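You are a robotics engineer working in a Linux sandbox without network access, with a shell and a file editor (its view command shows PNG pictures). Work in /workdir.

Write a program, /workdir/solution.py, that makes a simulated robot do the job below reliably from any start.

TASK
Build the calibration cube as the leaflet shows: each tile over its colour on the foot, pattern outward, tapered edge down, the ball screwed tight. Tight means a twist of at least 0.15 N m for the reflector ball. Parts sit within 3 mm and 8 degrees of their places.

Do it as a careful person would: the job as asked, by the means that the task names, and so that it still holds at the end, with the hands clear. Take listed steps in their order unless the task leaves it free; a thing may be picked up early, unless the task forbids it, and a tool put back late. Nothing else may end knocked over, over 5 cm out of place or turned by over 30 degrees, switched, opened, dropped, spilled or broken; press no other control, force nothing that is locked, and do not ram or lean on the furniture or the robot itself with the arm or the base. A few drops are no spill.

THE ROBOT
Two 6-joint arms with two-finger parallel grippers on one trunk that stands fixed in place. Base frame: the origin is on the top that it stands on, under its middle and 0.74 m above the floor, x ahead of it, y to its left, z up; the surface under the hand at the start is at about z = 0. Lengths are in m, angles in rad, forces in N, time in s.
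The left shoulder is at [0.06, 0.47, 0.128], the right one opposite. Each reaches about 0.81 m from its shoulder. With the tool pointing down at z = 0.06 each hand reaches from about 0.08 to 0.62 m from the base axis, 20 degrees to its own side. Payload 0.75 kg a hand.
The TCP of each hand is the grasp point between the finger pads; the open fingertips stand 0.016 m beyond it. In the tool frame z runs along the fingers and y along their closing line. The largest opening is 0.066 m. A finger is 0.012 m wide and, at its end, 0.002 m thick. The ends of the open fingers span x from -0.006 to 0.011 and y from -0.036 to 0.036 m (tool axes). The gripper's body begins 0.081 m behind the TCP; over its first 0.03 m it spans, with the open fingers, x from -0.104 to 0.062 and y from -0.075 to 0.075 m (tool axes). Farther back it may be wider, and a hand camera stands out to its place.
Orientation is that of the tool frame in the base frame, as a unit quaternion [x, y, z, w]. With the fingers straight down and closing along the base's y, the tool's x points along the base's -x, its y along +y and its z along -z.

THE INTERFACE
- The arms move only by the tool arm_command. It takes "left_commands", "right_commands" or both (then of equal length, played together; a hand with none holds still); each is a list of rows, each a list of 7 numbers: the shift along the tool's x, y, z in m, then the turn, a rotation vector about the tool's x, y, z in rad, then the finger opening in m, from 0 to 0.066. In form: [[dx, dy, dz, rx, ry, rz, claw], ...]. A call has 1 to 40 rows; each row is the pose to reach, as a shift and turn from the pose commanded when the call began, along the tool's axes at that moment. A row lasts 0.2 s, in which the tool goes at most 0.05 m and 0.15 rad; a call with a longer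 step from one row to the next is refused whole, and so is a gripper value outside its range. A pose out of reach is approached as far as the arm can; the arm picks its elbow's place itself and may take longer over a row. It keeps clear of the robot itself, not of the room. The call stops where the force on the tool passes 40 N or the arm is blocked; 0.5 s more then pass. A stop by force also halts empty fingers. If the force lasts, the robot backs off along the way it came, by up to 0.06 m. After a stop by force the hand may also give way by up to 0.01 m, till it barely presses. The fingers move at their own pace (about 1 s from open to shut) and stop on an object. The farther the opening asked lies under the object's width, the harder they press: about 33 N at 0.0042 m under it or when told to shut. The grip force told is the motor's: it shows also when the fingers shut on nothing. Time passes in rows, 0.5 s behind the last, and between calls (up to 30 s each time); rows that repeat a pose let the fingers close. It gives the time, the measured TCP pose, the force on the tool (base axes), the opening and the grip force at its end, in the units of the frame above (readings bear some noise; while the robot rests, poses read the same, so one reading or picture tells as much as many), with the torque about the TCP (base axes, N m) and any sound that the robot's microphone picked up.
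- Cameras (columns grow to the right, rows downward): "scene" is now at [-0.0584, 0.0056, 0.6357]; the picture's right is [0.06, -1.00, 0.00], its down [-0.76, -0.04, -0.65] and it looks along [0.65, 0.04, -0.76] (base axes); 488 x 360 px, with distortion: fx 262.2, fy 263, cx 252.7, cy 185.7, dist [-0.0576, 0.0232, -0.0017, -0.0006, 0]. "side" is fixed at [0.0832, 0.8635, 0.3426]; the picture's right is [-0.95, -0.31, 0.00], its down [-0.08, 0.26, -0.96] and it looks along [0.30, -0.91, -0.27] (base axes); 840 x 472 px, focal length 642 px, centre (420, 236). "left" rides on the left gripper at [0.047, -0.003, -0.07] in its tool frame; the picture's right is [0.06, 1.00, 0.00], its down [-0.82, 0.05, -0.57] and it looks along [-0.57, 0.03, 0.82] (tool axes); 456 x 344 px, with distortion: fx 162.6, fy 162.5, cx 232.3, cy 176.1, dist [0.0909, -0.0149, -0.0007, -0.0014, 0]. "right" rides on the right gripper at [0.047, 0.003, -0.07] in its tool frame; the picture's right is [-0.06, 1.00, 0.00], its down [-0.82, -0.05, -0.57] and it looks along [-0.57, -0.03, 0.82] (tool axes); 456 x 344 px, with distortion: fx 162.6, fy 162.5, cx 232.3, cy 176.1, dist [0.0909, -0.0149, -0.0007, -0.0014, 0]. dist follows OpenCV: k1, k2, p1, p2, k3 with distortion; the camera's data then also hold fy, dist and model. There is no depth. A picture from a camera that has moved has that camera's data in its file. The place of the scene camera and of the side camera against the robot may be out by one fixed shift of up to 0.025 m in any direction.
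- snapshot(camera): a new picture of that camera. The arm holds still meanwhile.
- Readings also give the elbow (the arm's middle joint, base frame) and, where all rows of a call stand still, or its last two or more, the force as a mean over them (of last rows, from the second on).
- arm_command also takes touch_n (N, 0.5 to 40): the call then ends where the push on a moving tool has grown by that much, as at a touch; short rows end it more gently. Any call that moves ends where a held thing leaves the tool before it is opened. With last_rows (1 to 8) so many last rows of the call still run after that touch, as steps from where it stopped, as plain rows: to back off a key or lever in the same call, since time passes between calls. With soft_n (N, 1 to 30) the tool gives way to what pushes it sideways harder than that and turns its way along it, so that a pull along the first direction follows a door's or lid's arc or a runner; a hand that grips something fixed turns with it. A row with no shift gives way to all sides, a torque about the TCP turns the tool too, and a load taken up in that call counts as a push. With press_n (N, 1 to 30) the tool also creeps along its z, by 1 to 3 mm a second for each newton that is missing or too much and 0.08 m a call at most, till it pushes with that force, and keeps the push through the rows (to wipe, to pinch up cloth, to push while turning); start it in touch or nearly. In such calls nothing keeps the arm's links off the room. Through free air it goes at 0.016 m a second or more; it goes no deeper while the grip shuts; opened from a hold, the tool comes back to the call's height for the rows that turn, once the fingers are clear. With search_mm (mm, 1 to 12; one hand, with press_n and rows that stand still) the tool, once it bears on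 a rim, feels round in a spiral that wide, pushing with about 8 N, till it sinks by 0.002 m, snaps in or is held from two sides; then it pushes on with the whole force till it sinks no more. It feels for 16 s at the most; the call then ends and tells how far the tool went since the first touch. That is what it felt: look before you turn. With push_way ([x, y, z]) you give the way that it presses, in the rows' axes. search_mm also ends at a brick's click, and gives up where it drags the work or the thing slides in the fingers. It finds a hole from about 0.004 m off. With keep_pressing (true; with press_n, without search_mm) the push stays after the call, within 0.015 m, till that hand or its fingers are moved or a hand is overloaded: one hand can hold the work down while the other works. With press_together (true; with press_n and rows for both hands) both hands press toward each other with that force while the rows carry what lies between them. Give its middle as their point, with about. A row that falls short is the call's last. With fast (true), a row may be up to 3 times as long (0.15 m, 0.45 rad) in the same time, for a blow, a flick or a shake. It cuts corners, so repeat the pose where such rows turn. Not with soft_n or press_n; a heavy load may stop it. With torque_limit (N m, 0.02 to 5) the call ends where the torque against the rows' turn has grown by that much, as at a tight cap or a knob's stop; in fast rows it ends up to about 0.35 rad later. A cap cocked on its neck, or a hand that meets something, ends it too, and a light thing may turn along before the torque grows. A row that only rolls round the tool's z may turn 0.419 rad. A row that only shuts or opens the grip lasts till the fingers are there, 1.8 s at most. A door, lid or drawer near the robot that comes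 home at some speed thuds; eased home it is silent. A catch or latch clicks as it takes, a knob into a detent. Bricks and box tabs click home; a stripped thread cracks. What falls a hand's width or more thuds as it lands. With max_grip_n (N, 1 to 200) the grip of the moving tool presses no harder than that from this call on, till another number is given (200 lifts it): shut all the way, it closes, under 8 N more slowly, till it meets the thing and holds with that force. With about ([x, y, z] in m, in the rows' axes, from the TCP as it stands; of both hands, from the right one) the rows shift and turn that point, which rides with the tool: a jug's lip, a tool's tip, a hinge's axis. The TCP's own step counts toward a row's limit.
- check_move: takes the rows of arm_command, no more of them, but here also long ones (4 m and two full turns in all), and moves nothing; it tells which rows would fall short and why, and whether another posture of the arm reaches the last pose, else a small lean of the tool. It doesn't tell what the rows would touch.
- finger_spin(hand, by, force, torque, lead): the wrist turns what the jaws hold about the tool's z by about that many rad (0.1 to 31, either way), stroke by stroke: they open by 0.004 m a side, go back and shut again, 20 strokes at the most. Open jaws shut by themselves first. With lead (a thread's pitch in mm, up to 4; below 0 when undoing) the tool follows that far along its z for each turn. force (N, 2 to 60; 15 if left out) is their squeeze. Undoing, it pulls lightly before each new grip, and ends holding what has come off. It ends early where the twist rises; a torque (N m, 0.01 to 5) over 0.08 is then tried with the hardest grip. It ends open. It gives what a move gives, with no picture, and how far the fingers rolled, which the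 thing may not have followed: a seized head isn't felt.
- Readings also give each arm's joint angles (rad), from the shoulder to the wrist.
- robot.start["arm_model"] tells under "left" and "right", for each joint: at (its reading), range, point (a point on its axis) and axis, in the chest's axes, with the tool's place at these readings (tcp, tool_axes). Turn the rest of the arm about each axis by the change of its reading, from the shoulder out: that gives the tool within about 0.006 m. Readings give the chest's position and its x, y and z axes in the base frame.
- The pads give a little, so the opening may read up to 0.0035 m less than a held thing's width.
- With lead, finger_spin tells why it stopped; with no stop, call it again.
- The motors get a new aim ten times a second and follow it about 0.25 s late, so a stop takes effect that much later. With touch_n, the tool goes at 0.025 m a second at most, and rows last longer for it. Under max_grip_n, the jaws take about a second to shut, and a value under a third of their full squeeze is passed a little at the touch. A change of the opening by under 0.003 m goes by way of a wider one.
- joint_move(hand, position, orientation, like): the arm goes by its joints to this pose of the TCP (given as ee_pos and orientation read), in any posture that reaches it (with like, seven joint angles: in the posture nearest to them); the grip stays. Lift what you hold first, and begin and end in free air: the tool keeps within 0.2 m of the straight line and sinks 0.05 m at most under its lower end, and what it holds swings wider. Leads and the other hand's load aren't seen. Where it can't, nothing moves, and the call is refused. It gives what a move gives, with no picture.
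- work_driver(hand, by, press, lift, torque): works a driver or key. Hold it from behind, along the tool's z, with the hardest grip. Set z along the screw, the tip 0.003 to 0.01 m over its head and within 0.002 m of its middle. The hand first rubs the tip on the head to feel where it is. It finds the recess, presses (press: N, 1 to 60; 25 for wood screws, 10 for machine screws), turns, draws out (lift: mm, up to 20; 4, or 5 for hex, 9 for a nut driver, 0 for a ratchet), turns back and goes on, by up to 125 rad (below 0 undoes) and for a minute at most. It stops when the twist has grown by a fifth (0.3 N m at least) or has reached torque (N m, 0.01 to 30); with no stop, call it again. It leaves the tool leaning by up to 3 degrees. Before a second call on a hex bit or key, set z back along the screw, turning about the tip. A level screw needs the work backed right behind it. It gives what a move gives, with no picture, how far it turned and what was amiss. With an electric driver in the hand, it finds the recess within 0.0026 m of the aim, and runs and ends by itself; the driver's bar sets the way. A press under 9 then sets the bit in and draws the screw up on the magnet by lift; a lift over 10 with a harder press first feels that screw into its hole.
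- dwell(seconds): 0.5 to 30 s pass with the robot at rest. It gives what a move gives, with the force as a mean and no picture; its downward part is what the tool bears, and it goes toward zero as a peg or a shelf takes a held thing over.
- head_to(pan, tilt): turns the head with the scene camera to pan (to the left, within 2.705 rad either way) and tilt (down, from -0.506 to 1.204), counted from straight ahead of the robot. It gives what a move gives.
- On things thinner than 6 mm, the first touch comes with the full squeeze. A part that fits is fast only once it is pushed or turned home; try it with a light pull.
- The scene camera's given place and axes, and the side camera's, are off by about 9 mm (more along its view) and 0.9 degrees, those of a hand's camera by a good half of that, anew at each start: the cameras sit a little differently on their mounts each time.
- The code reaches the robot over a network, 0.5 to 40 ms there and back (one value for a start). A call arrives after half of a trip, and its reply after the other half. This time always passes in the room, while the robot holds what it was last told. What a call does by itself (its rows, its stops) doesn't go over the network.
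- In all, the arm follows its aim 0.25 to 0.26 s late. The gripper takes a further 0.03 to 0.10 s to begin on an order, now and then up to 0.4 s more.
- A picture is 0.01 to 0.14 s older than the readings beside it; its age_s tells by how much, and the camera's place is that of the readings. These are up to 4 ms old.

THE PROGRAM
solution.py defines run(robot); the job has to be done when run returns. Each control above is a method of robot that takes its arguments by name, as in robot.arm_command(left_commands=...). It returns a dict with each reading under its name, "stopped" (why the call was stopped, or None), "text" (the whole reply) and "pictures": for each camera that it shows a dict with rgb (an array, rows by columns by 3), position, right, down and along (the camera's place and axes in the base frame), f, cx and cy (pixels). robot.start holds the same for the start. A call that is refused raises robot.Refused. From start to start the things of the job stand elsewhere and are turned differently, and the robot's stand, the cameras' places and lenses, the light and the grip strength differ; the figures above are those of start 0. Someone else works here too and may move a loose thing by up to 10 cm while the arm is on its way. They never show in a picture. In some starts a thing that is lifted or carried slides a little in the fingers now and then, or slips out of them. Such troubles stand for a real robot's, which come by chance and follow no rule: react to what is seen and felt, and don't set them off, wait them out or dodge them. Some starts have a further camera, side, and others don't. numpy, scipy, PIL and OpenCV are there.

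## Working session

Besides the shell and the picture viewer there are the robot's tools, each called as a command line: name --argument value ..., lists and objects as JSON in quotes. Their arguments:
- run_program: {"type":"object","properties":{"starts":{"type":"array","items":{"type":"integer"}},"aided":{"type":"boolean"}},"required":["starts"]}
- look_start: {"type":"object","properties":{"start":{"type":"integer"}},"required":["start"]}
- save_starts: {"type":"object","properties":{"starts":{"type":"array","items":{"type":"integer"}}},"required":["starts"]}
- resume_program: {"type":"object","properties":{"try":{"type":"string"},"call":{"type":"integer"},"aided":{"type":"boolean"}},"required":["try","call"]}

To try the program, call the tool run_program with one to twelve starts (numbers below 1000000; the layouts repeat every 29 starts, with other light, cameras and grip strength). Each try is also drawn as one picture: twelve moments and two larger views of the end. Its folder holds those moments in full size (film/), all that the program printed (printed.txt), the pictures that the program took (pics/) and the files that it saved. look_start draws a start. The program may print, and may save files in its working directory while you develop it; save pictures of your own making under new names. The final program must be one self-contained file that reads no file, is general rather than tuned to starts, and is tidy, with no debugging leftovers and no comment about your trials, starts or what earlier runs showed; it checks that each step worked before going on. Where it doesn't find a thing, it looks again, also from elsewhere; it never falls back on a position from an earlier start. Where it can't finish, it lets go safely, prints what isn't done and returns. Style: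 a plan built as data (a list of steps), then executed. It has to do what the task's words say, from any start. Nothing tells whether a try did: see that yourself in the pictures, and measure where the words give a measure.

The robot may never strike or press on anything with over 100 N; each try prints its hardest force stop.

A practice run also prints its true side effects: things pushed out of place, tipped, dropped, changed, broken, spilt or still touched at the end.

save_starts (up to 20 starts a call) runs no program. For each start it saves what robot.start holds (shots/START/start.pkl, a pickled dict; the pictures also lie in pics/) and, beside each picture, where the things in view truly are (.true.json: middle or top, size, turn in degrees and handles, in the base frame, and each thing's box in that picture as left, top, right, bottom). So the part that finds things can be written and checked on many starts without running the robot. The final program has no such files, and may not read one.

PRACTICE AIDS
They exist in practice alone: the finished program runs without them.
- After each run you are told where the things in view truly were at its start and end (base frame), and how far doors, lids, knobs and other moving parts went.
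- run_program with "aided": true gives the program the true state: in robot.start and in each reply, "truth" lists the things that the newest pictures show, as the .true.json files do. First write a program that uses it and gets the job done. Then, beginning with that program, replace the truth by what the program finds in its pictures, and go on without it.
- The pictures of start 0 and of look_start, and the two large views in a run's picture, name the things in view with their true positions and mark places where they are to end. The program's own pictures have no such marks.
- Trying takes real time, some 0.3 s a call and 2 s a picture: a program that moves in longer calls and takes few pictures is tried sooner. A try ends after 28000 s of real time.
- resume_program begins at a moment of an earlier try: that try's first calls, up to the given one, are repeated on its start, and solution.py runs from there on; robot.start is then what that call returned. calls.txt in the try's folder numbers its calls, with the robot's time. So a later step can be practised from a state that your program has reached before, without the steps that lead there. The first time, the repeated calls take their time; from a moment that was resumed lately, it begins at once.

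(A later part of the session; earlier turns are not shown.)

```bash
cd /workdir; mkdir -p dev view; cat > dev/layouts.py <<'E'
import json,glob,pickle,numpy as np
for s in range(40):
    T={}
    for f in glob.glob(f'shots/{s}/pics/*.true.json'):
        for t in json.load(open(f))['things']: T[t['name']]=t
    st=pickle.load(open(f'shots/{s}/start.pkl','rb'))
    o=f"{s:2d} "
    for n in ['target foot','cube frame','cube lid','reflector ball','tile holder','calibration cube leaflet']:
        t=T.get(n)
        o+=f"{n.split()[-1][:4]}({t['centre'][0]:.2f},{t['centre'][1]:+.2f},{t['yaw']:4.0f}) " if t else n+' none '
    o+=' '+''.join(c[0] for c in sorted(['red','green','blue','yellow'],key=lambda c:T[c+' marker tile']['centre'][1]))
    o+=' '+' '.join(f"{T[c+' marker tile']['yaw']:.0f}" for c in ['red','green','blue','yellow'])
    o+=' side' if 'side' in st['pictures'] else ''
    print(o)
E
python3 dev/layouts.py; python3 -c "
import pickle,json,glob
import numpy as np
for s in range(0,40):
    st=pickle.load(open(f'shots/{s}/start.pkl','rb'))
    print(s,st['left_ee_pos'],st['right_ee_pos'],st['head pan, tilt'] if 'head pan, tilt' in st else '',[(c,p['rgb'].shape[:2],p['f'],p['cx'],p['cy']) for c,p in st['pictures'].items()], st['arm_model']['left']['point'][0])
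"
```

```text
 0 foot(0.29,+0.08, -90) fram(0.41,+0.25, 109) lid(0.19,+0.25, 110) ball(0.29,+0.40, 178) hold(0.25,-0.21,-118) leaf(0.53,-0.04, -97)  bryg -118 -118 -118 -118 side
 1 foot(0.24,-0.07, -90) fram(0.34,+0.17, 143) lid(0.22,+0.30, -93) ball(0.16,+0.12,  57) hold(0.23,-0.34, -75) leaf(0.50,-0.13, -90)  bryg -75 -75 -75 -75 side
 2 foot(0.24,-0.02, -90) fram(0.20,+0.13,-122) lid(0.31,+0.21,-124) ball(0.06,+0.21,-106) hold(0.20,-0.28, -71) leaf(0.49,-0.15, -90)  bryg -71 -71 -71 -71 side
 3 foot(0.29,-0.07, -90) fram(0.24,+0.26, -70) lid(0.36,+0.05,   1) ball(0.31,+0.20,-164) hold(0.25,-0.37,-116) leaf(0.55,-0.08, -89)  bryg -116 -116 -116 -116 side
 4 foot(0.34,-0.07, -90) fram(0.30,+0.11,-167) lid(0.17,+0.20, -41) ball(0.36,+0.23, 111) hold(0.30,-0.30, -95) leaf(0.59,+0.02, -91)  bryg -95 -95 -95 -95 side
 5 foot(0.34,-0.07, -90) fram(0.36,+0.23, 140) lid(0.15,-0.04,  41) ball(0.27,+0.04,  21) hold(0.25,-0.29,-116) leaf(0.54,-0.05, -88)  bryg -116 -116 -116 -116 side
 6 foot(0.29,+0.08, -90) fram(0.32,+0.30, -47) lid(0.36,-0.10, 160) ball(0.22,+0.26,  61) hold(0.22,-0.20, -62) leaf(0.55,+0.08, -89)  bryg -62 -62 -62 -62 side
 7 foot(0.29,-0.02, -90) fram(0.29,+0.18, 178) lid(0.31,-0.15,-104) ball(0.13,+0.23, 134) hold(0.23,-0.29, -93) leaf(0.55,-0.01, -89)  bryg -93 -93 -93 -93 side
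 8 foot(0.34,-0.02, -90) fram(0.20,+0.06, 105) lid(0.44,+0.20, 108) ball(0.37,+0.23,-113) hold(0.29,-0.26, -62) leaf(0.56,-0.11,-101)  bryg -62 -62 -62 -62 side
 9 foot(0.24,-0.02, -90) fram(0.18,+0.26,  33) lid(0.22,+0.16,  85) ball(0.10,+0.03, 131) hold(0.25,-0.30, -97) leaf(0.48,-0.07, -95)  bryg -97 -97 -97 -97 side
10 foot(0.29,-0.07, -90) fram(0.24,+0.12,-131) lid(0.20,+0.23,   3) ball(0.35,+0.20, 107) hold(0.21,-0.33, -77) leaf(0.53,-0.11, -98)  bryg -77 -77 -77 -77 side
11 foot(0.29,+0.03, -90) fram(0.24,+0.30, -92) lid(0.27,+0.21,-119) ball(0.35,+0.24, -70) hold(0.21,-0.23, -85) leaf(0.53,+0.13, -89)  bryg -85 -85 -85 -85 side
12 foot(0.34,+0.03, -90) fram(0.39,+0.16, -80) lid(0.37,-0.12, 102) ball(0.29,+0.17, -13) hold(0.26,-0.25, -97) leaf(0.60,+0.05, -90)  bryg -97 -97 -97 -97 side
13 foot(0.29,-0.02, -90) fram(0.25,+0.10, -19) lid(0.13,-0.01, -32) ball(0.30,+0.22,  62) hold(0.25,-0.27, -99) leaf(0.50,+0.04, -99)  bryg -99 -99 -99 -99 side
14 foot(0.19,+0.03, -90) fram(0.18,+0.24, 171) lid(-0.02,+0.15,-127) ball(0.10,+0.20,  72) hold(0.18,-0.25,-103) leaf(0.43,+0.02, -93)  bryg -103 -103 -103 -103 side
15 foot(0.24,-0.02, -90) fram(0.17,+0.15, -26) lid(0.43,+0.21, 133) ball(0.12,+0.01,  99) hold(0.26,-0.31,-106) leaf(0.46,-0.12, -98)  bryg -106 -106 -106 -106 side
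16 foot(0.24,+0.08, -90) fram(0.08,+0.22,  38) lid(0.30,+0.25,-157) ball(0.21,+0.21,-125) hold(0.29,-0.17, -76) leaf(0.48,+0.08, -96)  bryg -76 -76 -76 -76 side
17 foot(0.34,-0.07, -90) fram(0.15,+0.08,  -9) lid(0.29,+0.23, 155) ball(0.36,+0.06,   3) hold(0.26,-0.31,-100) leaf(0.52,+0.04, -90)  bryg -100 -100 -100 -100 side
18 foot(0.29,-0.07, -90) fram(0.27,+0.10,  85) lid(0.37,-0.21,  18) ball(0.30,+0.04,-153) hold(0.24,-0.34, -84) leaf(0.55,-0.09, -91)  bryg -84 -84 -84 -84 side
19 foot(0.29,+0.03, -90) fram(0.27,+0.30,-152) lid(0.14,+0.10,  92) ball(0.15,+0.19,  82) hold(0.24,-0.20, -93) leaf(0.52,+0.01, -89)  bryg -93 -93 -93 -93 side
20 foot(0.34,+0.03, -90) fram(0.32,+0.23, 168) lid(0.14,+0.06,  17) ball(0.40,+0.22, 120) hold(0.43,-0.23, -94) leaf(0.60,+0.02, -89)  bryg -94 -94 -94 -94 side
21 foot(0.19,-0.02, -90) fram(0.32,+0.22,-170) lid(0.15,+0.20,-173) ball(0.23,+0.09,-163) hold(0.17,-0.24, -62) leaf(0.44,-0.07, -85)  bryg -62 -62 -62 -62 side
22 foot(0.29,+0.03, -90) fram(0.23,+0.18,   7) lid(0.27,+0.29,  21) ball(0.41,+0.18, 174) hold(0.17,-0.22,-121) leaf(0.52,-0.08, -96)  bryg -121 -121 -121 -121 side
23 foot(0.34,-0.07, -90) fram(0.37,+0.13, 142) lid(0.26,-0.21,-138) ball(0.18,-0.02,  33) hold(0.40,-0.36, -80) leaf(0.58,-0.11, -91)  bryg -80 -80 -80 -80 side
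24 foot(0.29,-0.02, -90) fram(0.10,-0.04, -96) lid(0.45,+0.24,  97) ball(0.27,+0.09, 135) hold(0.33,-0.24,-112) leaf(0.53,-0.05, -91)  bryg -112 -112 -112 -112 side
25 foot(0.24,+0.03, -90) fram(0.15,+0.19,-176) lid(0.28,+0.41, -15) ball(0.32,+0.13,-171) hold(0.26,-0.27,-108) leaf(0.48,-0.01, -86)  bryg -108 -108 -108 -108 side
26 foot(0.34,+0.03, -90) fram(0.35,+0.26,-129) lid(0.12,+0.07, -68) ball(0.46,-0.04, 148) hold(0.32,-0.26, -75) leaf(0.60,-0.02, -88)  bryg -75 -75 -75 -75 side
27 foot(0.34,+0.03, -90) fram(0.37,+0.32, -97) lid(0.17,+0.02, 146) ball(0.25,+0.19,  39) hold(0.32,-0.26, -95) leaf(0.56,-0.04, -81)  bryg -95 -95 -95 -95 side
28 foot(0.29,+0.08, -90) fram(0.15,+0.07, 143) lid(0.25,+0.24, -54) ball(0.39,+0.37, -78) hold(0.22,-0.20, -79) leaf(0.51,+0.10, -83)  bryg -79 -79 -79 -79 side
29 foot(0.29,+0.08, -90) fram(0.41,+0.25, 109) lid(0.19,+0.25, 110) ball(0.29,+0.40, 178) hold(0.25,-0.21,-118) leaf(0.53,-0.04, -97)  bryg -118 -118 -118 -118 side
30 foot(0.24,-0.07, -90) fram(0.34,+0.17, 143) lid(0.22,+0.30, -93) ball(0.16,+0.12,  57) hold(0.23,-0.34, -75) leaf(0.50,-0.13, -90)  bryg -75 -75 -75 -75 side
31 foot(0.24,-0.02, -90) fram(0.20,+0.13,-122) lid(0.31,+0.21,-124) ball(0.06,+0.21,-106) hold(0.20,-0.28, -71) leaf(0.49,-0.15, -90)  bryg -71 -71 -71 -71 side
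32 foot(0.29,-0.07, -90) fram(0.24,+0.26, -70) lid(0.36,+0.05,   1) ball(0.31,+0.20,-164) hold(0.25,-0.37,-116) leaf(0.55,-0.08, -89)  bryg -116 -116 -116 -116 side
33 foot(0.34,-0.07, -90) fram(0.30,+0.11,-167) lid(0.17,+0.20, -41) ball(0.36,+0.23, 111) hold(0.30,-0.30, -95) leaf(0.59,+0.02, -91)  bryg -95 -95 -95 -95 side
34 foot(0.34,-0.07, -90) fram(0.36,+0.23, 140) lid(0.15,-0.04,  41) ball(0.27,+0.04,  21) hold(0.25,-0.29,-116) leaf(0.54,-0.05, -88)  bryg -116 -116 -116 -116 side
35 foot(0.29,+0.08, -90) fram(0.32,+0.30, -47) lid(0.36,-0.10, 160) ball(0.22,+0.26,  61) hold(0.22,-0.20, -62) leaf(0.55,+0.08, -89)  bryg -62 -62 -62 -62 side
36 foot(0.29,-0.02, -90) fram(0.29,+0.18, 178) lid(0.31,-0.15,-104) ball(0.13,+0.23, 134) hold(0.23,-0.29, -93) leaf(0.55,-0.01, -89)  bryg -93 -93 -93 -93 side
37 foot(0.34,-0.02, -90) fram(0.20,+0.06, 105) lid(0.44,+0.20, 108) ball(0.37,+0.23,-113) hold(0.29,-0.26, -62) leaf(0.56,-0.11,-101)  bryg -62 -62 -62 -62 side
38 foot(0.24,-0.02, -90) fram(0.18,+0.26,  33) lid(0.22,+0.16,  85) ball(0.10,+0.03, 131) hold(0.25,-0.30, -97) leaf(0.48,-0.07, -95)  bryg -97 -97 -97 -97 side
39 foot(0.29,-0.07, -90) fram(0.24,+0.12,-131) lid(0.20,+0.23,   3) ball(0.35,+0.20, 107) hold(0.21,-0.33, -77) leaf(0.53,-0.11, -98)  bryg -77 -77 -77 -77 side
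0 [0.2963, 0.1928, 0.2698] [0.352, -0.0315, 0.2154] [0.056, 0.867] [('scene', (360, 488), 262.2, 252.7, 185.7), ('right', (344, 456), 162.6, 232.3, 176.1), ('left', (344, 456), 162.6, 232.3, 176.1), ('side', (472, 840), 642.2, 420.0, 236.0)] [0.06, 0.47, -0.048]
1 [0.3519, 0.0283, 0.203] [0.3191, -0.2706, 0.3062] [-0.035, 0.918] [('scene', (360, 488), 253.4, 252.7, 185.7), ('right', (344, 456), 162.6, 232.3, 176.1), ('left', (344, 456), 162.6, 232.3, 176.1), ('side', (472, 840), 642.5, 420.0, 236.0)] [0.06, 0.47, -0.048]
2 [0.2819, 0.0611, 0.2712] [0.3164, -0.1558, 0.2167] [-0.34, 1.058] [('scene', (360, 488), 203.9, 252.7, 185.7), ('right', (344, 456), 162.6, 232.3, 176.1), ('left', (344, 456), 162.6, 232.3, 176.1), ('side', (472, 840), 648.4, 420.0, 236.0)] [0.06, 0.47, -0.048]
3 [0.3493, 0.0478, 0.2152] [0.2829, -0.212, 0.289] [-0.258, 1.201] [('scene', (360, 488), 260.2, 252.7, 185.7), ('right', (344, 456), 162.6, 232.3, 176.1), ('left', (344, 456), 162.6, 232.3, 176.1), ('side', (472, 840), 648.4, 420.0, 236.0)] [0.06, 0.47, -0.048]
4 [0.345, 0.0706, 0.2156] [0.2986, -0.1883, 0.2992] [-0.145, 0.934] [('scene', (360, 488), 230.9, 252.7, 185.7), ('right', (344, 456), 162.6, 232.3, 176.1), ('left', (344, 456), 162.6, 232.3, 176.1), ('side', (472, 840), 598.9, 420.0, 236.0)] [0.06, 0.47, -0.048]
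5 [0.3392, 0.095, 0.2156] [0.3358, -0.2483, 0.2659] [-0.037, 1.066] [('scene', (360, 488), 264.5, 252.7, 185.7), ('right', (344, 456), 162.6, 232.3, 176.1), ('left', (344, 456), 162.6, 232.3, 176.1), ('side', (472, 840), 648.4, 420.0, 236.0)] [0.06, 0.47, -0.048]
6 [0.4247, 0.3851, 0.2449] [0.2879, -0.0213, 0.2154] [0.009, 0.942] [('scene', (360, 488), 262.7, 252.7, 185.7), ('right', (344, 456), 162.6, 232.3, 176.1), ('left', (344, 456), 162.6, 232.3, 176.1), ('side', (472, 840), 648.4, 420.0, 236.0)] [0.06, 0.47, -0.048]
7 [0.3412, 0.0866, 0.2156] [0.3608, -0.2089, 0.2171] [-0.173, 1.201] [('scene', (360, 488), 237.7, 252.7, 185.7), ('right', (344, 456), 162.6, 232.3, 176.1), ('left', (344, 456), 162.6, 232.3, 176.1), ('side', (472, 840), 648.4, 420.0, 236.0)] [0.06, 0.47, -0.048]
8 [0.3286, 0.1275, 0.2158] [0.3717, -0.1894, 0.2171] [-0.005, 1.115] [('scene', (360, 488), 267.0, 252.7, 185.7), ('right', (344, 456), 162.6, 232.3, 176.1), ('left', (344, 456), 162.6, 232.3, 176.1), ('side', (472, 840), 648.4, 420.0, 236.0)] [0.06, 0.47, -0.048]
9 [0.3463, 0.0627, 0.2151] [0.3606, -0.2093, 0.2172] [0.07, 1.065] [('scene', (360, 488), 221.4, 252.7, 185.7), ('right', (344, 456), 162.6, 232.3, 176.1), ('left', (344, 456), 162.6, 232.3, 176.1), ('side', (472, 840), 648.4, 420.0, 236.0)] [0.06, 0.47, -0.048]
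10 [0.3509, 0.0354, 0.2147] [0.4148, -0.2808, 0.2168] [-0.335, 1.185] [('scene', (360, 488), 218.5, 252.7, 185.7), ('right', (344, 456), 162.6, 232.3, 176.1), ('left', (344, 456), 162.6, 232.3, 176.1), ('side', (472, 840), 628.3, 420.0, 236.0)] [0.06, 0.47, -0.048]
11 [0.3383, 0.2448, 0.2391] [0.3491, -0.053, 0.215] [-0.005, 1.189] [('scene', (360, 488), 228.7, 252.7, 185.7), ('right', (344, 456), 162.6, 232.3, 176.1), ('left', (344, 456), 162.6, 232.3, 176.1), ('side', (472, 840), 648.4, 420.0, 236.0)] [0.06, 0.47, -0.048]
12 [0.3346, 0.1104, 0.2161] [0.3292, -0.1276, 0.2165] [-0.079, 1.031] [('scene', (360, 488), 262.7, 252.7, 185.7), ('right', (344, 456), 162.6, 232.3, 176.1), ('left', (344, 456), 162.6, 232.3, 176.1), ('side', (472, 840), 648.4, 420.0, 236.0)] [0.06, 0.47, -0.048]
13 [0.3245, 0.1378, 0.2161] [0.258, -0.1283, 0.2791] [-0.339, 1.201] [('scene', (360, 488), 224.5, 252.7, 185.7), ('right', (344, 456), 162.6, 232.3, 176.1), ('left', (344, 456), 162.6, 232.3, 176.1), ('side', (472, 840), 648.4, 420.0, 236.0)] [0.06, 0.47, -0.048]
14 [0.3084, 0.1719, 0.2649] [0.3402, -0.0915, 0.2159] [-0.063, 1.25] [('scene', (360, 488), 235.9, 252.7, 185.7), ('right', (344, 456), 162.6, 232.3, 176.1), ('left', (344, 456), 162.6, 232.3, 176.1), ('side', (472, 840), 620.0, 420.0, 236.0)] [0.06, 0.47, -0.048]
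15 [0.2878, -0.0013, 0.2152] [0.2802, -0.2156, 0.2909] [-0.223, 1.101] [('scene', (360, 488), 229.1, 252.7, 185.7), ('right', (344, 456), 162.6, 232.3, 176.1), ('left', (344, 456), 162.6, 232.3, 176.1), ('side', (472, 840), 648.4, 420.0, 236.0)] [0.06, 0.47, -0.048]
16 [0.3213, 0.2674, 0.296] [0.2859, -0.0433, 0.2524] [0.059, 1.124] [('scene', (360, 488), 210.6, 252.7, 185.7), ('right', (344, 456), 162.6, 232.3, 176.1), ('left', (344, 456), 162.6, 232.3, 176.1), ('side', (472, 840), 648.4, 420.0, 236.0)] [0.06, 0.47, -0.048]
17 [0.2872, 0.0165, 0.2157] [0.3033, -0.2888, 0.335] [-0.319, 0.942] [('scene', (360, 488), 227.2, 252.7, 185.7), ('right', (344, 456), 162.6, 232.3, 176.1), ('left', (344, 456), 162.6, 232.3, 176.1), ('side', (472, 840), 648.4, 420.0, 236.0)] [0.06, 0.47, -0.048]
18 [0.2867, 0.0196, 0.2148] [0.3677, -0.2875, 0.2506] [-0.316, 0.824] [('scene', (360, 488), 202.4, 252.7, 185.7), ('right', (344, 456), 162.6, 232.3, 176.1), ('left', (344, 456), 162.6, 232.3, 176.1), ('side', (472, 840), 648.4, 420.0, 236.0)] [0.06, 0.47, -0.048]
19 [0.4021, 0.2648, 0.2172] [0.3517, -0.0344, 0.2154] [0.058, 0.941] [('scene', (360, 488), 209.9, 252.7, 185.7), ('right', (344, 456), 162.6, 232.3, 176.1), ('left', (344, 456), 162.6, 232.3, 176.1), ('side', (472, 840), 648.4, 420.0, 236.0)] [0.06, 0.47, -0.048]
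20 [0.3262, 0.1334, 0.2163] [0.3338, -0.1132, 0.216] [0.0, 1.066] [('scene', (360, 488), 221.0, 252.7, 185.7), ('right', (344, 456), 162.6, 232.3, 176.1), ('left', (344, 456), 162.6, 232.3, 176.1), ('side', (472, 840), 648.4, 420.0, 236.0)] [0.06, 0.47, -0.048]
21 [0.3302, 0.1234, 0.254] [0.2996, -0.1865, 0.2769] [-0.129, 1.087] [('scene', (360, 488), 212.5, 252.7, 185.7), ('right', (344, 456), 162.6, 232.3, 176.1), ('left', (344, 456), 162.6, 232.3, 176.1), ('side', (472, 840), 648.4, 420.0, 236.0)] [0.06, 0.47, -0.048]
22 [0.3265, 0.1331, 0.2169] [0.3232, -0.1395, 0.2164] [-0.084, 0.932] [('scene', (360, 488), 244.9, 252.7, 185.7), ('right', (344, 456), 162.6, 232.3, 176.1), ('left', (344, 456), 162.6, 232.3, 176.1), ('side', (472, 840), 630.2, 420.0, 236.0)] [0.06, 0.47, -0.048]
23 [0.2888, -0.0014, 0.2147] [0.3367, -0.2471, 0.2179] [-0.157, 1.138] [('scene', (360, 488), 248.3, 252.7, 185.7), ('right', (344, 456), 162.6, 232.3, 176.1), ('left', (344, 456), 162.6, 232.3, 176.1), ('side', (472, 840), 648.4, 420.0, 236.0)] [0.06, 0.47, -0.048]
24 [0.2804, 0.0678, 0.2718] [0.3124, -0.2783, 0.3036] [-0.157, 1.044] [('scene', (360, 488), 237.1, 252.7, 185.7), ('right', (344, 456), 162.6, 232.3, 176.1), ('left', (344, 456), 162.6, 232.3, 176.1), ('side', (472, 840), 648.4, 420.0, 236.0)] [0.06, 0.47, -0.048]
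25 [0.337, 0.1038, 0.2155] [0.3214, -0.1446, 0.2166] [0.084, 1.114] [('scene', (360, 488), 244.5, 252.7, 185.7), ('right', (344, 456), 162.6, 232.3, 176.1), ('left', (344, 456), 162.6, 232.3, 176.1), ('side', (472, 840), 648.4, 420.0, 236.0)] [0.06, 0.47, -0.048]
26 [0.3274, 0.131, 0.2165] [0.3149, -0.1594, 0.2562] [0.037, 1.033] [('scene', (360, 488), 255.1, 252.7, 185.7), ('right', (344, 456), 162.6, 232.3, 176.1), ('left', (344, 456), 162.6, 232.3, 176.1), ('side', (472, 840), 648.4, 420.0, 236.0)] [0.06, 0.47, -0.048]
27 [0.3223, 0.1439, 0.2415] [0.3272, -0.1312, 0.2165] [-0.016, 1.075] [('scene', (360, 488), 216.7, 252.7, 185.7), ('right', (344, 456), 162.6, 232.3, 176.1), ('left', (344, 456), 162.6, 232.3, 176.1), ('side', (472, 840), 648.4, 420.0, 236.0)] [0.06, 0.47, -0.048]
28 [0.4138, 0.2828, 0.2167] [0.3371, -0.1051, 0.2159] [-0.141, 0.974] [('scene', (360, 488), 211.2, 252.7, 185.7), ('right', (344, 456), 162.6, 232.3, 176.1), ('left', (344, 456), 162.6, 232.3, 176.1), ('side', (472, 840), 648.4, 420.0, 236.0)] [0.06, 0.47, -0.048]
29 [0.2767, 0.2204, 0.3303] [0.2863, -0.0356, 0.2155] [0.148, 0.937] [('scene', (360, 488), 211.8, 252.7, 185.7), ('right', (344, 456), 162.6, 232.3, 176.1), ('left', (344, 456), 162.6, 232.3, 176.1), ('side', (472, 840), 648.4, 420.0, 236.0)] [0.06, 0.47, -0.048]
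30 [0.3454, 0.0688, 0.2157] [0.4061, -0.2953, 0.2173] [-0.192, 1.143] [('scene', (360, 488), 251.7, 252.7, 185.7), ('right', (344, 456), 162.6, 232.3, 176.1), ('left', (344, 456), 162.6, 232.3, 176.1), ('side', (472, 840), 648.4, 420.0, 236.0)] [0.06, 0.47, -0.048]
31 [0.3478, 0.0591, 0.2154] [0.3567, -0.2158, 0.217] [-0.143, 1.171] [('scene', (360, 488), 266.8, 252.7, 185.7), ('right', (344, 456), 162.6, 232.3, 176.1), ('left', (344, 456), 162.6, 232.3, 176.1), ('side', (472, 840), 648.4, 420.0, 236.0)] [0.06, 0.47, -0.048]
32 [0.3371, 0.1024, 0.2159] [0.2892, -0.2033, 0.3031] [-0.162, 1.192] [('scene', (360, 488), 268.5, 252.7, 185.7), ('right', (344, 456), 162.6, 232.3, 176.1), ('left', (344, 456), 162.6, 232.3, 176.1), ('side', (472, 840), 622.9, 420.0, 236.0)] [0.06, 0.47, -0.048]
33 [0.3391, 0.0945, 0.2154] [0.3384, -0.2443, 0.2178] [-0.182, 1.201] [('scene', (360, 488), 204.3, 252.7, 185.7), ('right', (344, 456), 162.6, 232.3, 176.1), ('left', (344, 456), 162.6, 232.3, 176.1), ('side', (472, 840), 585.0, 420.0, 236.0)] [0.06, 0.47, -0.048]
34 [0.3337, 0.1135, 0.2447] [0.3266, -0.2598, 0.2183] [-0.354, 1.035] [('scene', (360, 488), 201.2, 252.7, 185.7), ('right', (344, 456), 162.6, 232.3, 176.1), ('left', (344, 456), 162.6, 232.3, 176.1), ('side', (472, 840), 648.4, 420.0, 236.0)] [0.06, 0.47, -0.048]
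35 [0.2766, 0.2212, 0.3224] [0.2882, -0.0138, 0.2152] [-0.007, 1.182] [('scene', (360, 488), 224.3, 252.7, 185.7), ('right', (344, 456), 162.6, 232.3, 176.1), ('left', (344, 456), 162.6, 232.3, 176.1), ('side', (472, 840), 608.3, 420.0, 236.0)] [0.06, 0.47, -0.048]
36 [0.3382, 0.0977, 0.2152] [0.3549, -0.2192, 0.2381] [-0.028, 1.194] [('scene', (360, 488), 258.7, 252.7, 185.7), ('right', (344, 456), 162.6, 232.3, 176.1), ('left', (344, 456), 162.6, 232.3, 176.1), ('side', (472, 840), 648.4, 420.0, 236.0)] [0.06, 0.47, -0.048]
37 [0.344, 0.0756, 0.2154] [0.2938, -0.1967, 0.3103] [-0.302, 0.965] [('scene', (360, 488), 213.6, 252.7, 185.7), ('right', (344, 456), 162.6, 232.3, 176.1), ('left', (344, 456), 162.6, 232.3, 176.1), ('side', (472, 840), 648.4, 420.0, 236.0)] [0.06, 0.47, -0.048]
38 [0.3451, 0.068, 0.2149] [0.325, -0.2631, 0.2976] [-0.241, 1.18] [('scene', (360, 488), 225.0, 252.7, 185.7), ('right', (344, 456), 162.6, 232.3, 176.1), ('left', (344, 456), 162.6, 232.3, 176.1), ('side', (472, 840), 632.4, 420.0, 236.0)] [0.06, 0.47, -0.048]
39 [0.3414, 0.086, 0.2154] [0.3467, -0.2313, 0.2478] [-0.133, 1.082] [('scene', (360, 488), 228.3, 252.7, 185.7), ('right', (344, 456), 162.6, 232.3, 176.1), ('left', (344, 456), 162.6, 232.3, 176.1), ('side', (472, 840), 627.4, 420.0, 236.0)] [0.06, 0.47, -0.048]
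```

```bash
cd /workdir; cat > dev/sheet.py <<'E'
import sys,cv2,numpy as np
def sheet(files,out,cols=3,scale=1.0,labels=None):
    ims=[cv2.imread(f) if isinstance(f,str) else f for f in files]
    ims=[cv2.resize(i,None,fx=scale,fy=scale,interpolation=cv2.INTER_CUBIC if scale>1 else cv2.INTER_AREA) for i in ims]
    h=max(i.shape[0] for i in ims); w=max(i.shape[1] for i in ims)
    rows=(len(ims)+cols-1)//cols
    S=np.zeros((rows*h,cols*w,3),np.uint8)
    for k,i in enumerate(ims):
        r,c=divmod(k,cols); S[r*h:r*h+i.shape[0],c*w:c*w+i.shape[1]]=i
        lab=labels[k] if labels else (files[k][-24:] if isinstance(files[k],str) else str(k))
        cv2.putText(S,lab,(c*w+3,r*h+12),cv2.FONT_HERSHEY_SIMPLEX,0.4,(0,255,255),1)
    cv2.imwrite(out,S)
if __name__=='__main__':
    sheet(sys.argv[4:],sys.argv[1],int(sys.argv[2]),float(sys.argv[3]))
E
python3 dev/sheet.py view/a.png 4 1 $(for s in 2 3 4 5 6 7 8 9 10 11 12 14; do echo shots/$s/pics/000_scene.png; done)
python3 - <<'E'
import cv2
i=cv2.imread('/workdir/shots/0/pics/000_side.png')
cv2.imwrite('/workdir/view/b.png',cv2.resize(i[80:470,170:600],None,fx=3.5,fy=3.5,interpolation=cv2.INTER_CUBIC))
E
```

```text
(no output)
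```

View /workdir/view/a.png

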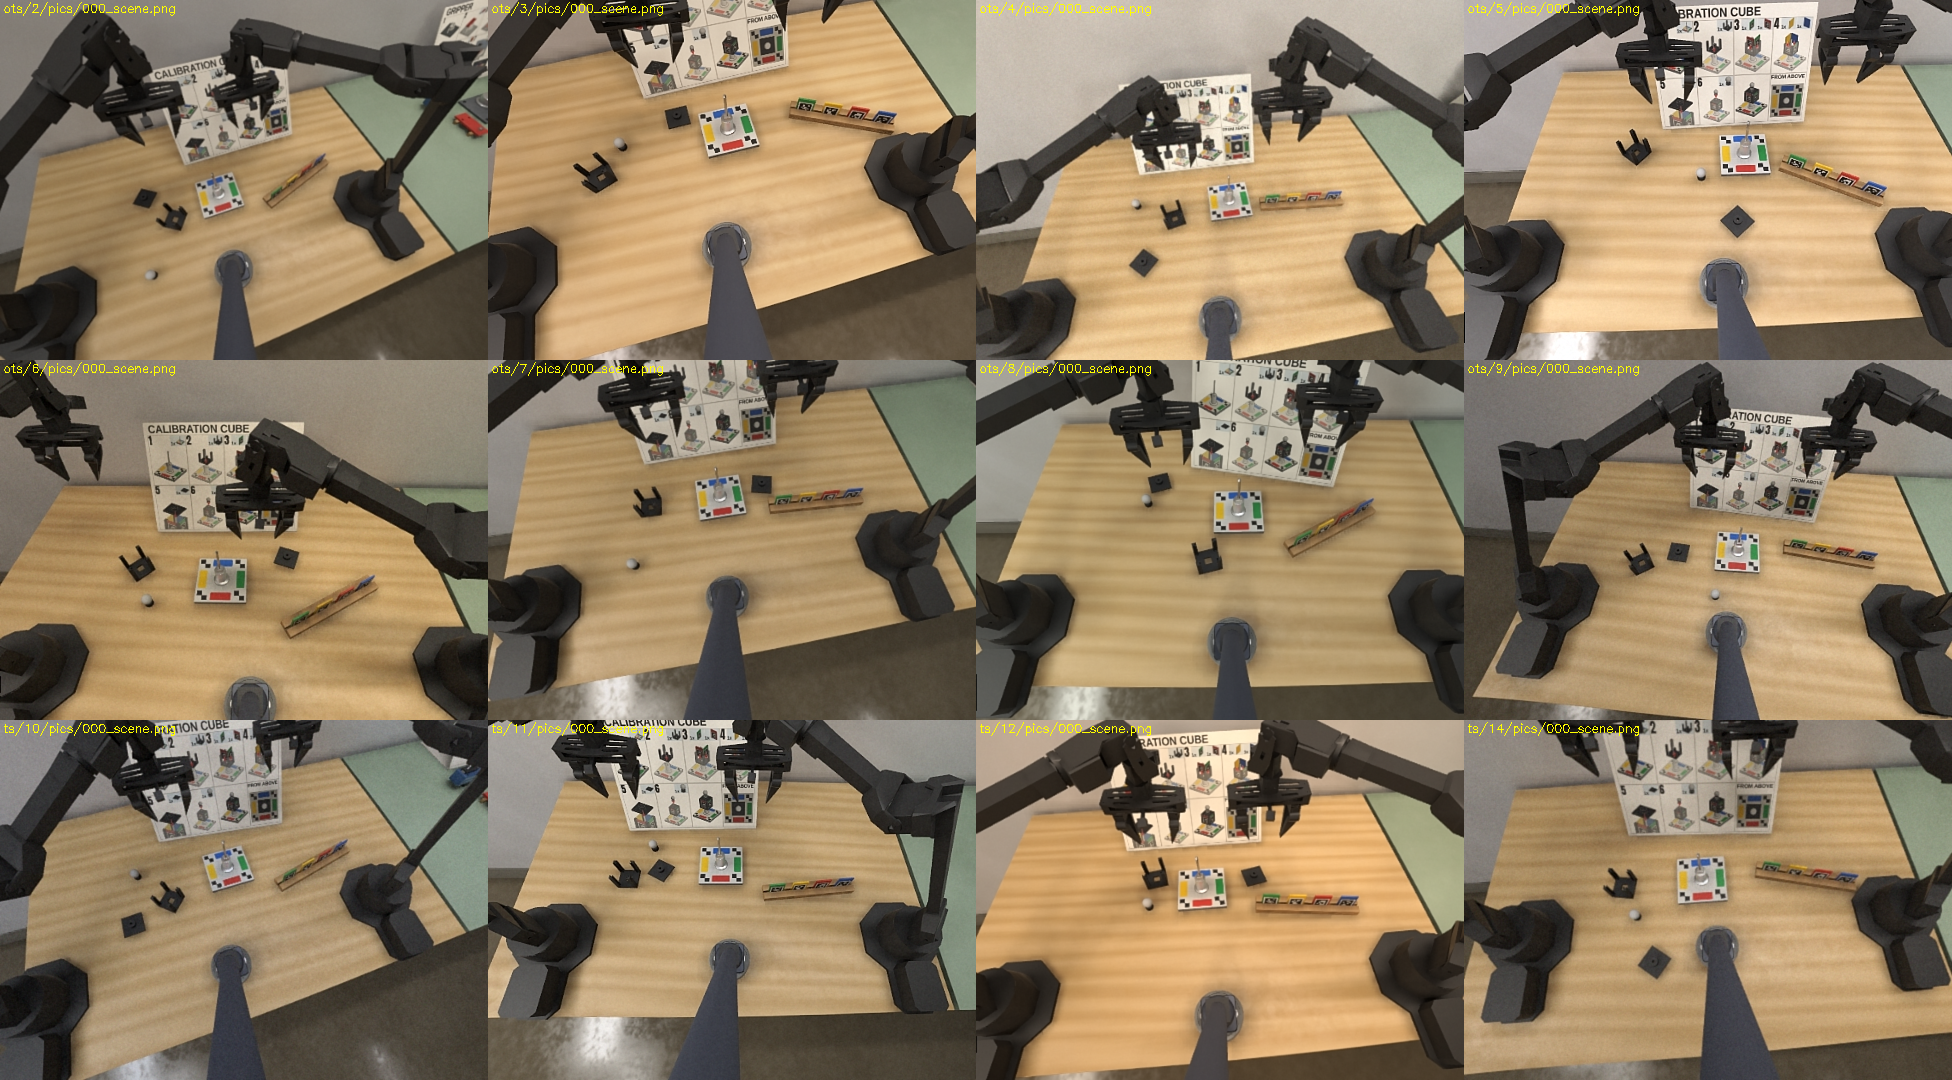

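View /workdir/view/b.png

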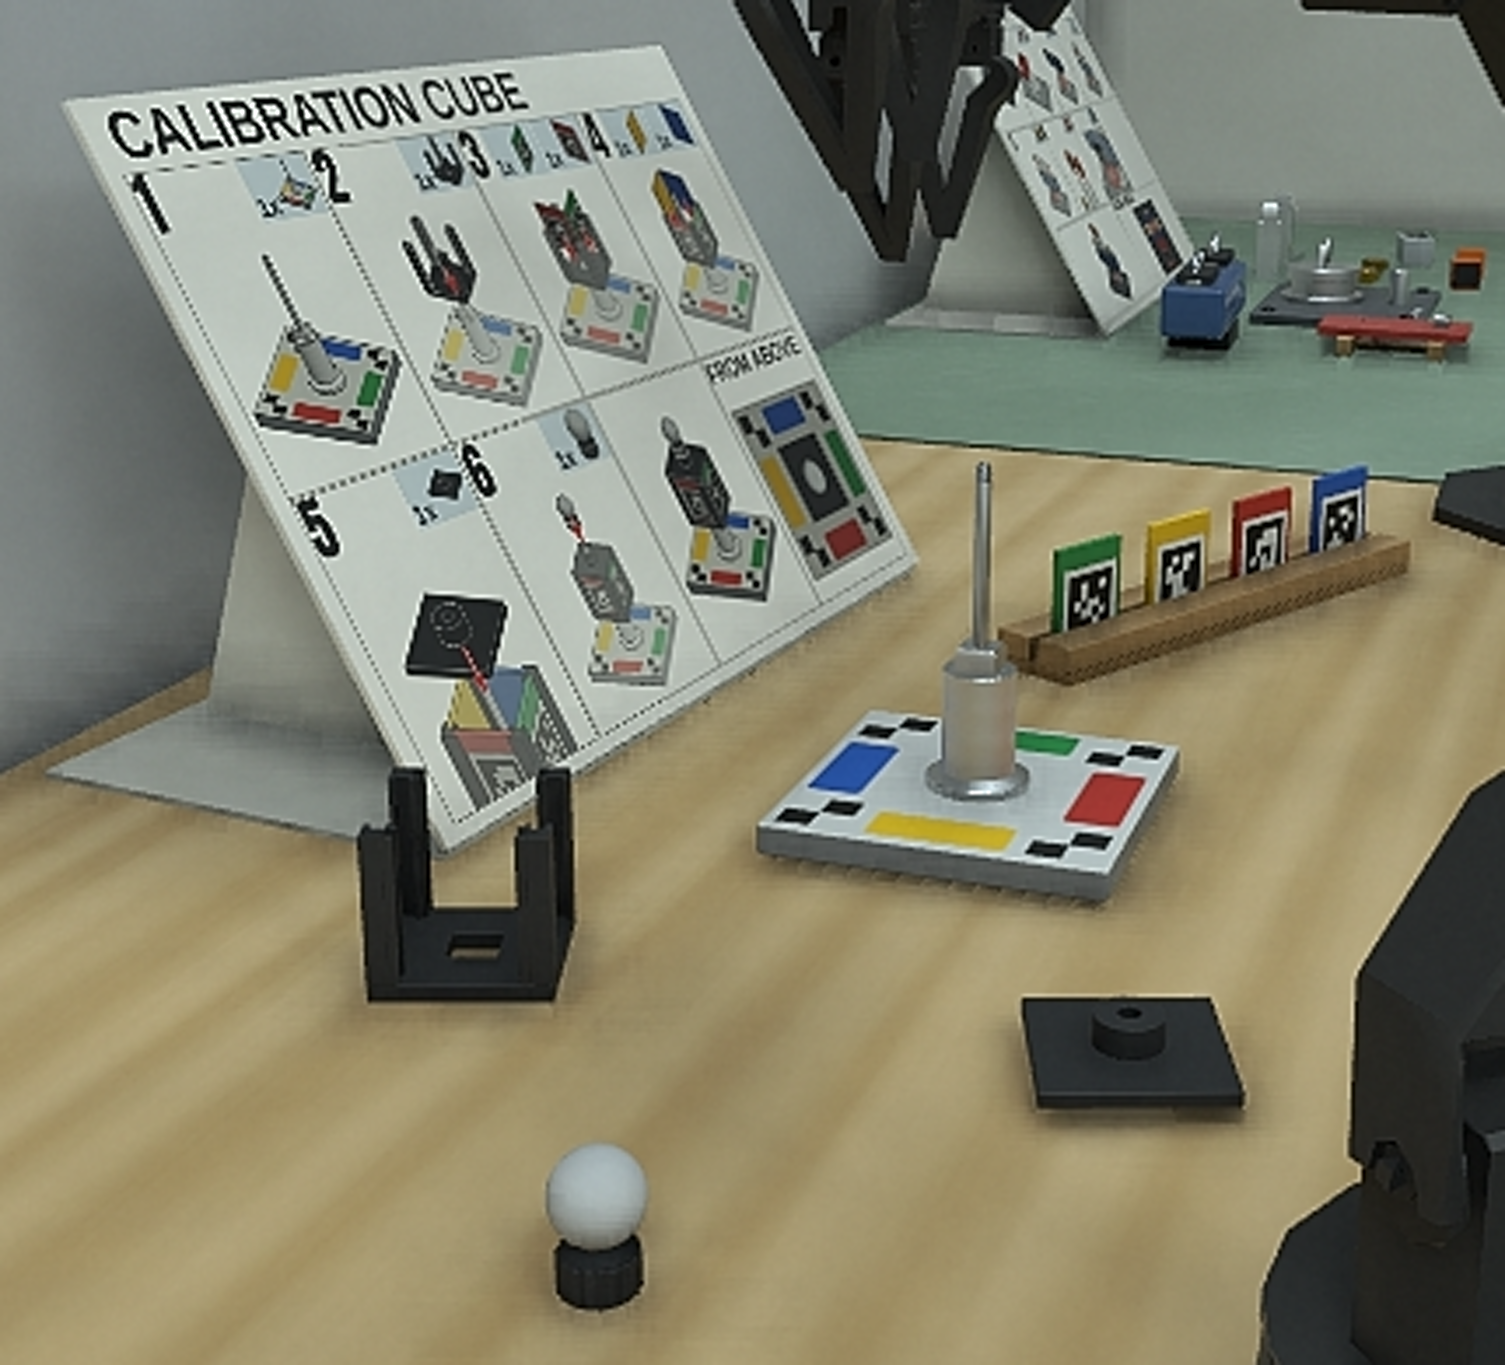

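```bash
cd /workdir; cat > dev/base.py <<'E'
import time, pickle
import numpy as np, cv2
from scipy.spatial.transform import Rotation as Rot
np.set_printoptions(precision=4, suppress=True, linewidth=170)
DOWN = np.diag([-1., 1., -1.])
def rz(a): return Rot.from_rotvec([0,0,a]).as_matrix()
def ry(a): return Rot.from_rotvec([0,a,0]).as_matrix()
def rx(a): return Rot.from_rotvec([a,0,0]).as_matrix()
def pose(p,R):
    T=np.eye(4);T[:3,:3]=R;T[:3,3]=p;return T
class X:
    def __init__(s,robot):
        s.r=robot; s.last=robot.start; s.w={'left':robot.start['left_width'],'right':robot.start['right_width']}; s.n=0; s.log=[]
        s.w={k:min(v,0.066) for k,v in s.w.items()}
    def T(s,h): return pose(s.last[h+'_ee_pos'],Rot.from_quat(s.last[h+'_orientation']).as_matrix())
    def rows(s,h,T,w,step=0.03,astep=0.13):
        D=np.linalg.inv(s.T(h))@T; v=Rot.from_matrix(D[:3,:3]).as_rotvec(); d=D[:3,3]
        n=int(max(1,np.ceil(np.linalg.norm(d)/step),np.ceil(np.linalg.norm(v)/astep)))
        return [[*map(float,d*k/n),*map(float,v*k/n),w] for k in range(1,n+1)]
    def cmd(s,h,rows,**k):
        t=time.time(); r=getattr(s.r,'arm_command')(**{h+'_commands':rows},**k); s.last=r; s.dt=time.time()-t
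        if r['stopped']: print('  stopped:',r['stopped'])
        return r
    def go(s,h,p,R=None,w=None,step=0.03,**k):
        if w is not None: s.w[h]=w
        R=s.T(h)[:3,:3] if R is None else R
        r=s.cmd(h,s.rows(h,pose(p,R),s.w[h],step),**k)
        e=np.linalg.inv(pose(p,R))@s.T(h)
        print(f"go {h} {np.array(p)} err mm {(s.T(h)[:3,3]-p)*1000} deg {np.degrees(Rot.from_matrix(e[:3,:3]).as_rotvec())} F {r[h+'_wrist_force']} w {r[h+'_width']} t {r['clock']} real {s.dt:.1f}")
        return r
    def grip(s,h,w,n=1,**k):
        s.w[h]=w; r=s.cmd(h,[[0,0,0,0,0,0,w]]*n,**k); print('grip',r[h+'_width'],r[h+'_gripper_force']); return r
    def snap(s,c,name=None):
        t=time.time(); r=s.r.snapshot(camera=c); p=r['pictures'][c]
        name=f"s{s.n:03d}_{name or ''}_{c}"; s.n+=1
        cv2.imwrite(name+'.png',np.asarray(p['rgb'])[...,::-1])
        d={k:v for k,v in r.items() if k!='pictures'}; d['pic']=dict(p); d['last']={k:v for k,v in s.last.items() if k!='pictures'}
        pickle.dump(d,open(name+'.pkl','wb'))
        return r
E
cat dev/base.py > solution.py; cat >> solution.py <<'E'
def run(robot):
    x=X(robot)
    print([a for a in dir(robot) if not a.startswith('_')])
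    r=x.go('right',[0.30,-0.25,0.22],DOWN); print(r['text']); print(r.keys(), list(r['pictures']))
    r=x.snap('scene'); print(r['text'], r.keys())
    for t in r.get('truth',[]): print(t)
    # foot close ups
    x.go('left',[0.288,0.078,0.22],DOWN); x.snap('left','foot')
    x.go('left',[0.288,0.078,0.17],DOWN); x.snap('left','foot'); x.snap('side')
    x.go('left',[0.22,0.078,0.17],DOWN)
    x.go('left',[0.22,0.078,0.10],DOWN); x.snap('left','foot')
    x.go('left',[0.22,0.078,0.18],DOWN)
    R=rz(np.radians(19))@DOWN
    x.go('left',[0.41,0.25,0.18],R)
    x.go('left',[0.41,0.25,0.10],R); x.snap('left','frame')
    x.go('left',[0.41,0.25,0.08],R); x.snap('left','frame')
    x.go('left',[0.41+0.03,0.26,0.08],R); x.snap('left','frame')
    x.go('left',[0.41,0.25,0.12],R)
    x.go('left',[0.294,0.402,0.12],R)
    x.go('left',[0.294,0.402,0.06],R); x.snap('left','ball')
    x.go('left',[0.294,0.402,0.12],R)
    x.go('left',[0.192,0.252,0.12],R)
    x.go('left',[0.192,0.252,0.045],R); x.snap('left','lid'); x.snap('side')
    R=rz(np.radians(-28))@DOWN
    x.go('right',[0.262,-0.18,0.15],R); x.snap('right','tile')
    x.go('right',[0.262,-0.18,0.085],R); x.snap('right','tile')
    R=rz(np.radians(62))@DOWN
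    x.go('right',[0.262,-0.18,0.085],R); x.snap('right','tile')
    R=rz(np.radians(152))@DOWN
    x.go('right',[0.262,-0.18,0.085],R); x.snap('right','tile')
E
```

```text
(no output)
```

run_program --starts '[0]' --aided true

```text
start 0: the program ran to its end; ended at 30 s after 35 calls; force stops 0; side effects: none; picture: runs/004_start0/film.png
truly, at the start (base frame, m): cube frame middle [0.41, 0.25, 0.028], turned 109.0 degrees; red marker tile middle [0.232, -0.238, 0.031], turned -118.0 degrees; green marker tile middle [0.293, -0.122, 0.031], turned -118.0 degrees; blue marker tile middle [0.201, -0.297, 0.031], turned -118.0 degrees; yellow marker tile middle [0.262, -0.18, 0.031], turned -118.0 degrees; cube lid middle [0.192, 0.252, 0.009], turned 110.0 degrees; reflector ball middle [0.294, 0.402, 0.019], turned 178.0 degrees; calibration cube leaflet middle [0.528, -0.037, 0.133], turned -97.0 degrees; target foot middle [0.288, 0.078, 0.069], turned -90.0 degrees; tile holder middle [0.247, -0.209, 0.009], turned -118.0 degrees
truly, at the end (base frame, m): cube frame middle [0.41, 0.25, 0.028], turned 109.0 degrees; red marker tile middle [0.232, -0.238, 0.031], turned -118.0 degrees; green marker tile middle [0.293, -0.122, 0.031], turned -118.0 degrees; blue marker tile middle [0.201, -0.297, 0.031], turned -118.0 degrees; yellow marker tile middle [0.262, -0.18, 0.031], turned -118.0 degrees; cube lid middle [0.192, 0.252, 0.009], turned 110.0 degrees; reflector ball middle [0.294, 0.402, 0.019], turned 178.0 degrees; tile holder middle [0.247, -0.209, 0.009], turned -118.0 degrees; target foot middle [0.288, 0.078, 0.069], turned -90.0 degrees; calibration cube leaflet middle [0.528, -0.037, 0.133], turned -97.0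 degrees
let', 'centre': [0.528, -0.037, 0.133], 'size': [0.42, 0.193, 0.265], 'yaw': -97.0, 'tilt': 0, 'foot_top_z': [0.0, 0.265]}
go left [0.288 0.078 0.22 ] err mm [ 0.9  0.1 -0.7] deg [-0.4584  0.1146 -0.1146] F [-4.1, 5.8, -2.8] w 0.066 t 3.7 real 1.0
go left [0.288 0.078 0.17 ] err mm [ 2.  -2.3  1.7] deg [ 0.     -0.1146 -0.1146] F [2.3, -2.6, 1.6] w 0.066 t 4.7 real 0.7
go left [0.22  0.078 0.17 ] err mm [-1.1 -0.4 -8.4] deg [-0.573   0.1146  0.    ] F [3.6, -6.5, 0.7] w 0.066 t 5.9 real 0.9
go left [0.22  0.078 0.1  ] err mm [-1.1 -0.1 11.4] deg [ 1.375  -0.6875  0.1146] F [0.2, -1.8, 2.4] w 0.066 t 7.0 real 0.8
go left [0.22  0.078 0.18 ] err mm [ -0.5   3.5 -13.8] deg [-1.8333  0.5729  0.2292] F [-0.4, -0.5, -3.2] w 0.066 t 8.1 real 0.8
go left [0.41 0.25 0.18] err mm [-2.6  0.5  4.9] deg [ 1.4119  0.5847 -0.4519] F [-5.1, 3.3, -2.2] w 0.066 t 10.4 real 2.0
go left [0.41 0.25 0.1 ] err mm [ 3.5 -2.4  6.8] deg [ 0.7346 -0.2255  0.2448] F [0.9, 1.0, 2.3] w 0.066 t 11.6 real 0.7
go left [0.41 0.25 0.08] err mm [ 0.6  0.1 -0.7] deg [-0.113  -0.0189  0.2448] F [0.7, 0.2, 2.3] w 0.066 t 12.3 real 0.6
go left [0.44 0.26 0.08] err mm [-4.2  0.5 -5. ] deg [-0.7347  0.2255 -0.339 ] F [-6.0, 3.4, -1.0] w 0.066 t 13.2 real 0.8
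go left [0.41 0.25 0.12] err mm [ 3.5  1.  -7.4] deg [-0.5464  0.4893  0.2448] F [3.2, -2.3, -0.7] w 0.066 t 14.2 real 0.7
go left [0.294 0.402 0.12 ] err mm [ 1.4 -3.6  3.9] deg [ 0.7728 -0.4517 -0.1131] F [4.1, -1.1, 0.0] w 0.066 t 16.1 real 1.4
go left [0.294 0.402 0.06 ] err mm [-1.6  0.9  3.7] deg [ 0.66   -0.4707  0.113 ] F [0.2, 0.2, 2.8] w 0.066 t 17.2 real 0.8
go left [0.294 0.402 0.12 ] err mm [-2.9  1.6 -8.2] deg [-0.5658  1.299   0.2448] F [-0.5, 0.2, -3.4] w 0.066 t 18.1 real 0.7
go left [0.192 0.252 0.12 ] err mm [1.5 4.6 1. ] deg [-0.4327 -0.8856 -0.226 ] F [-2.3, 4.2, -1.4] w 0.066 t 20.0 real 1.2
go left [0.192 0.252 0.045] err mm [ 4.5 -5.8  6.3] deg [ 0.9422 -0.7716 -0.339 ] F [0.1, 0.7, 2.8] w 0.066 t 21.1 real 1.1
go right [ 0.262 -0.18   0.15 ] err mm [-0.5  0.9  8.4] deg [-0.8614 -0.6121  0.0169] F [-0.5, -0.5, 1.0] w 0.066 t 22.5 real 0.7
go right [ 0.262 -0.18   0.085] err mm [ 0.8  0.3 -0.2] deg [-0.0277 -0.1112 -0.2332] F [0.8, -0.1, 2.1] w 0.066 t 23.6 real 0.8
go right [ 0.262 -0.18   0.085] err mm [ 0.8 -1.  -2.4] deg [-0.2163  0.1375  0.9178] F [0.5, 0.3, 2.3] w 0.066 t 26.8 real 2.0
go right [ 0.262 -0.18   0.085] err mm [-0.6 -1.7 -2.4] deg [-0.6393 -0.195  -0.4557] F [-0.1, -0.1, -0.5] w 0.066 t 30.0 real 1.8
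```

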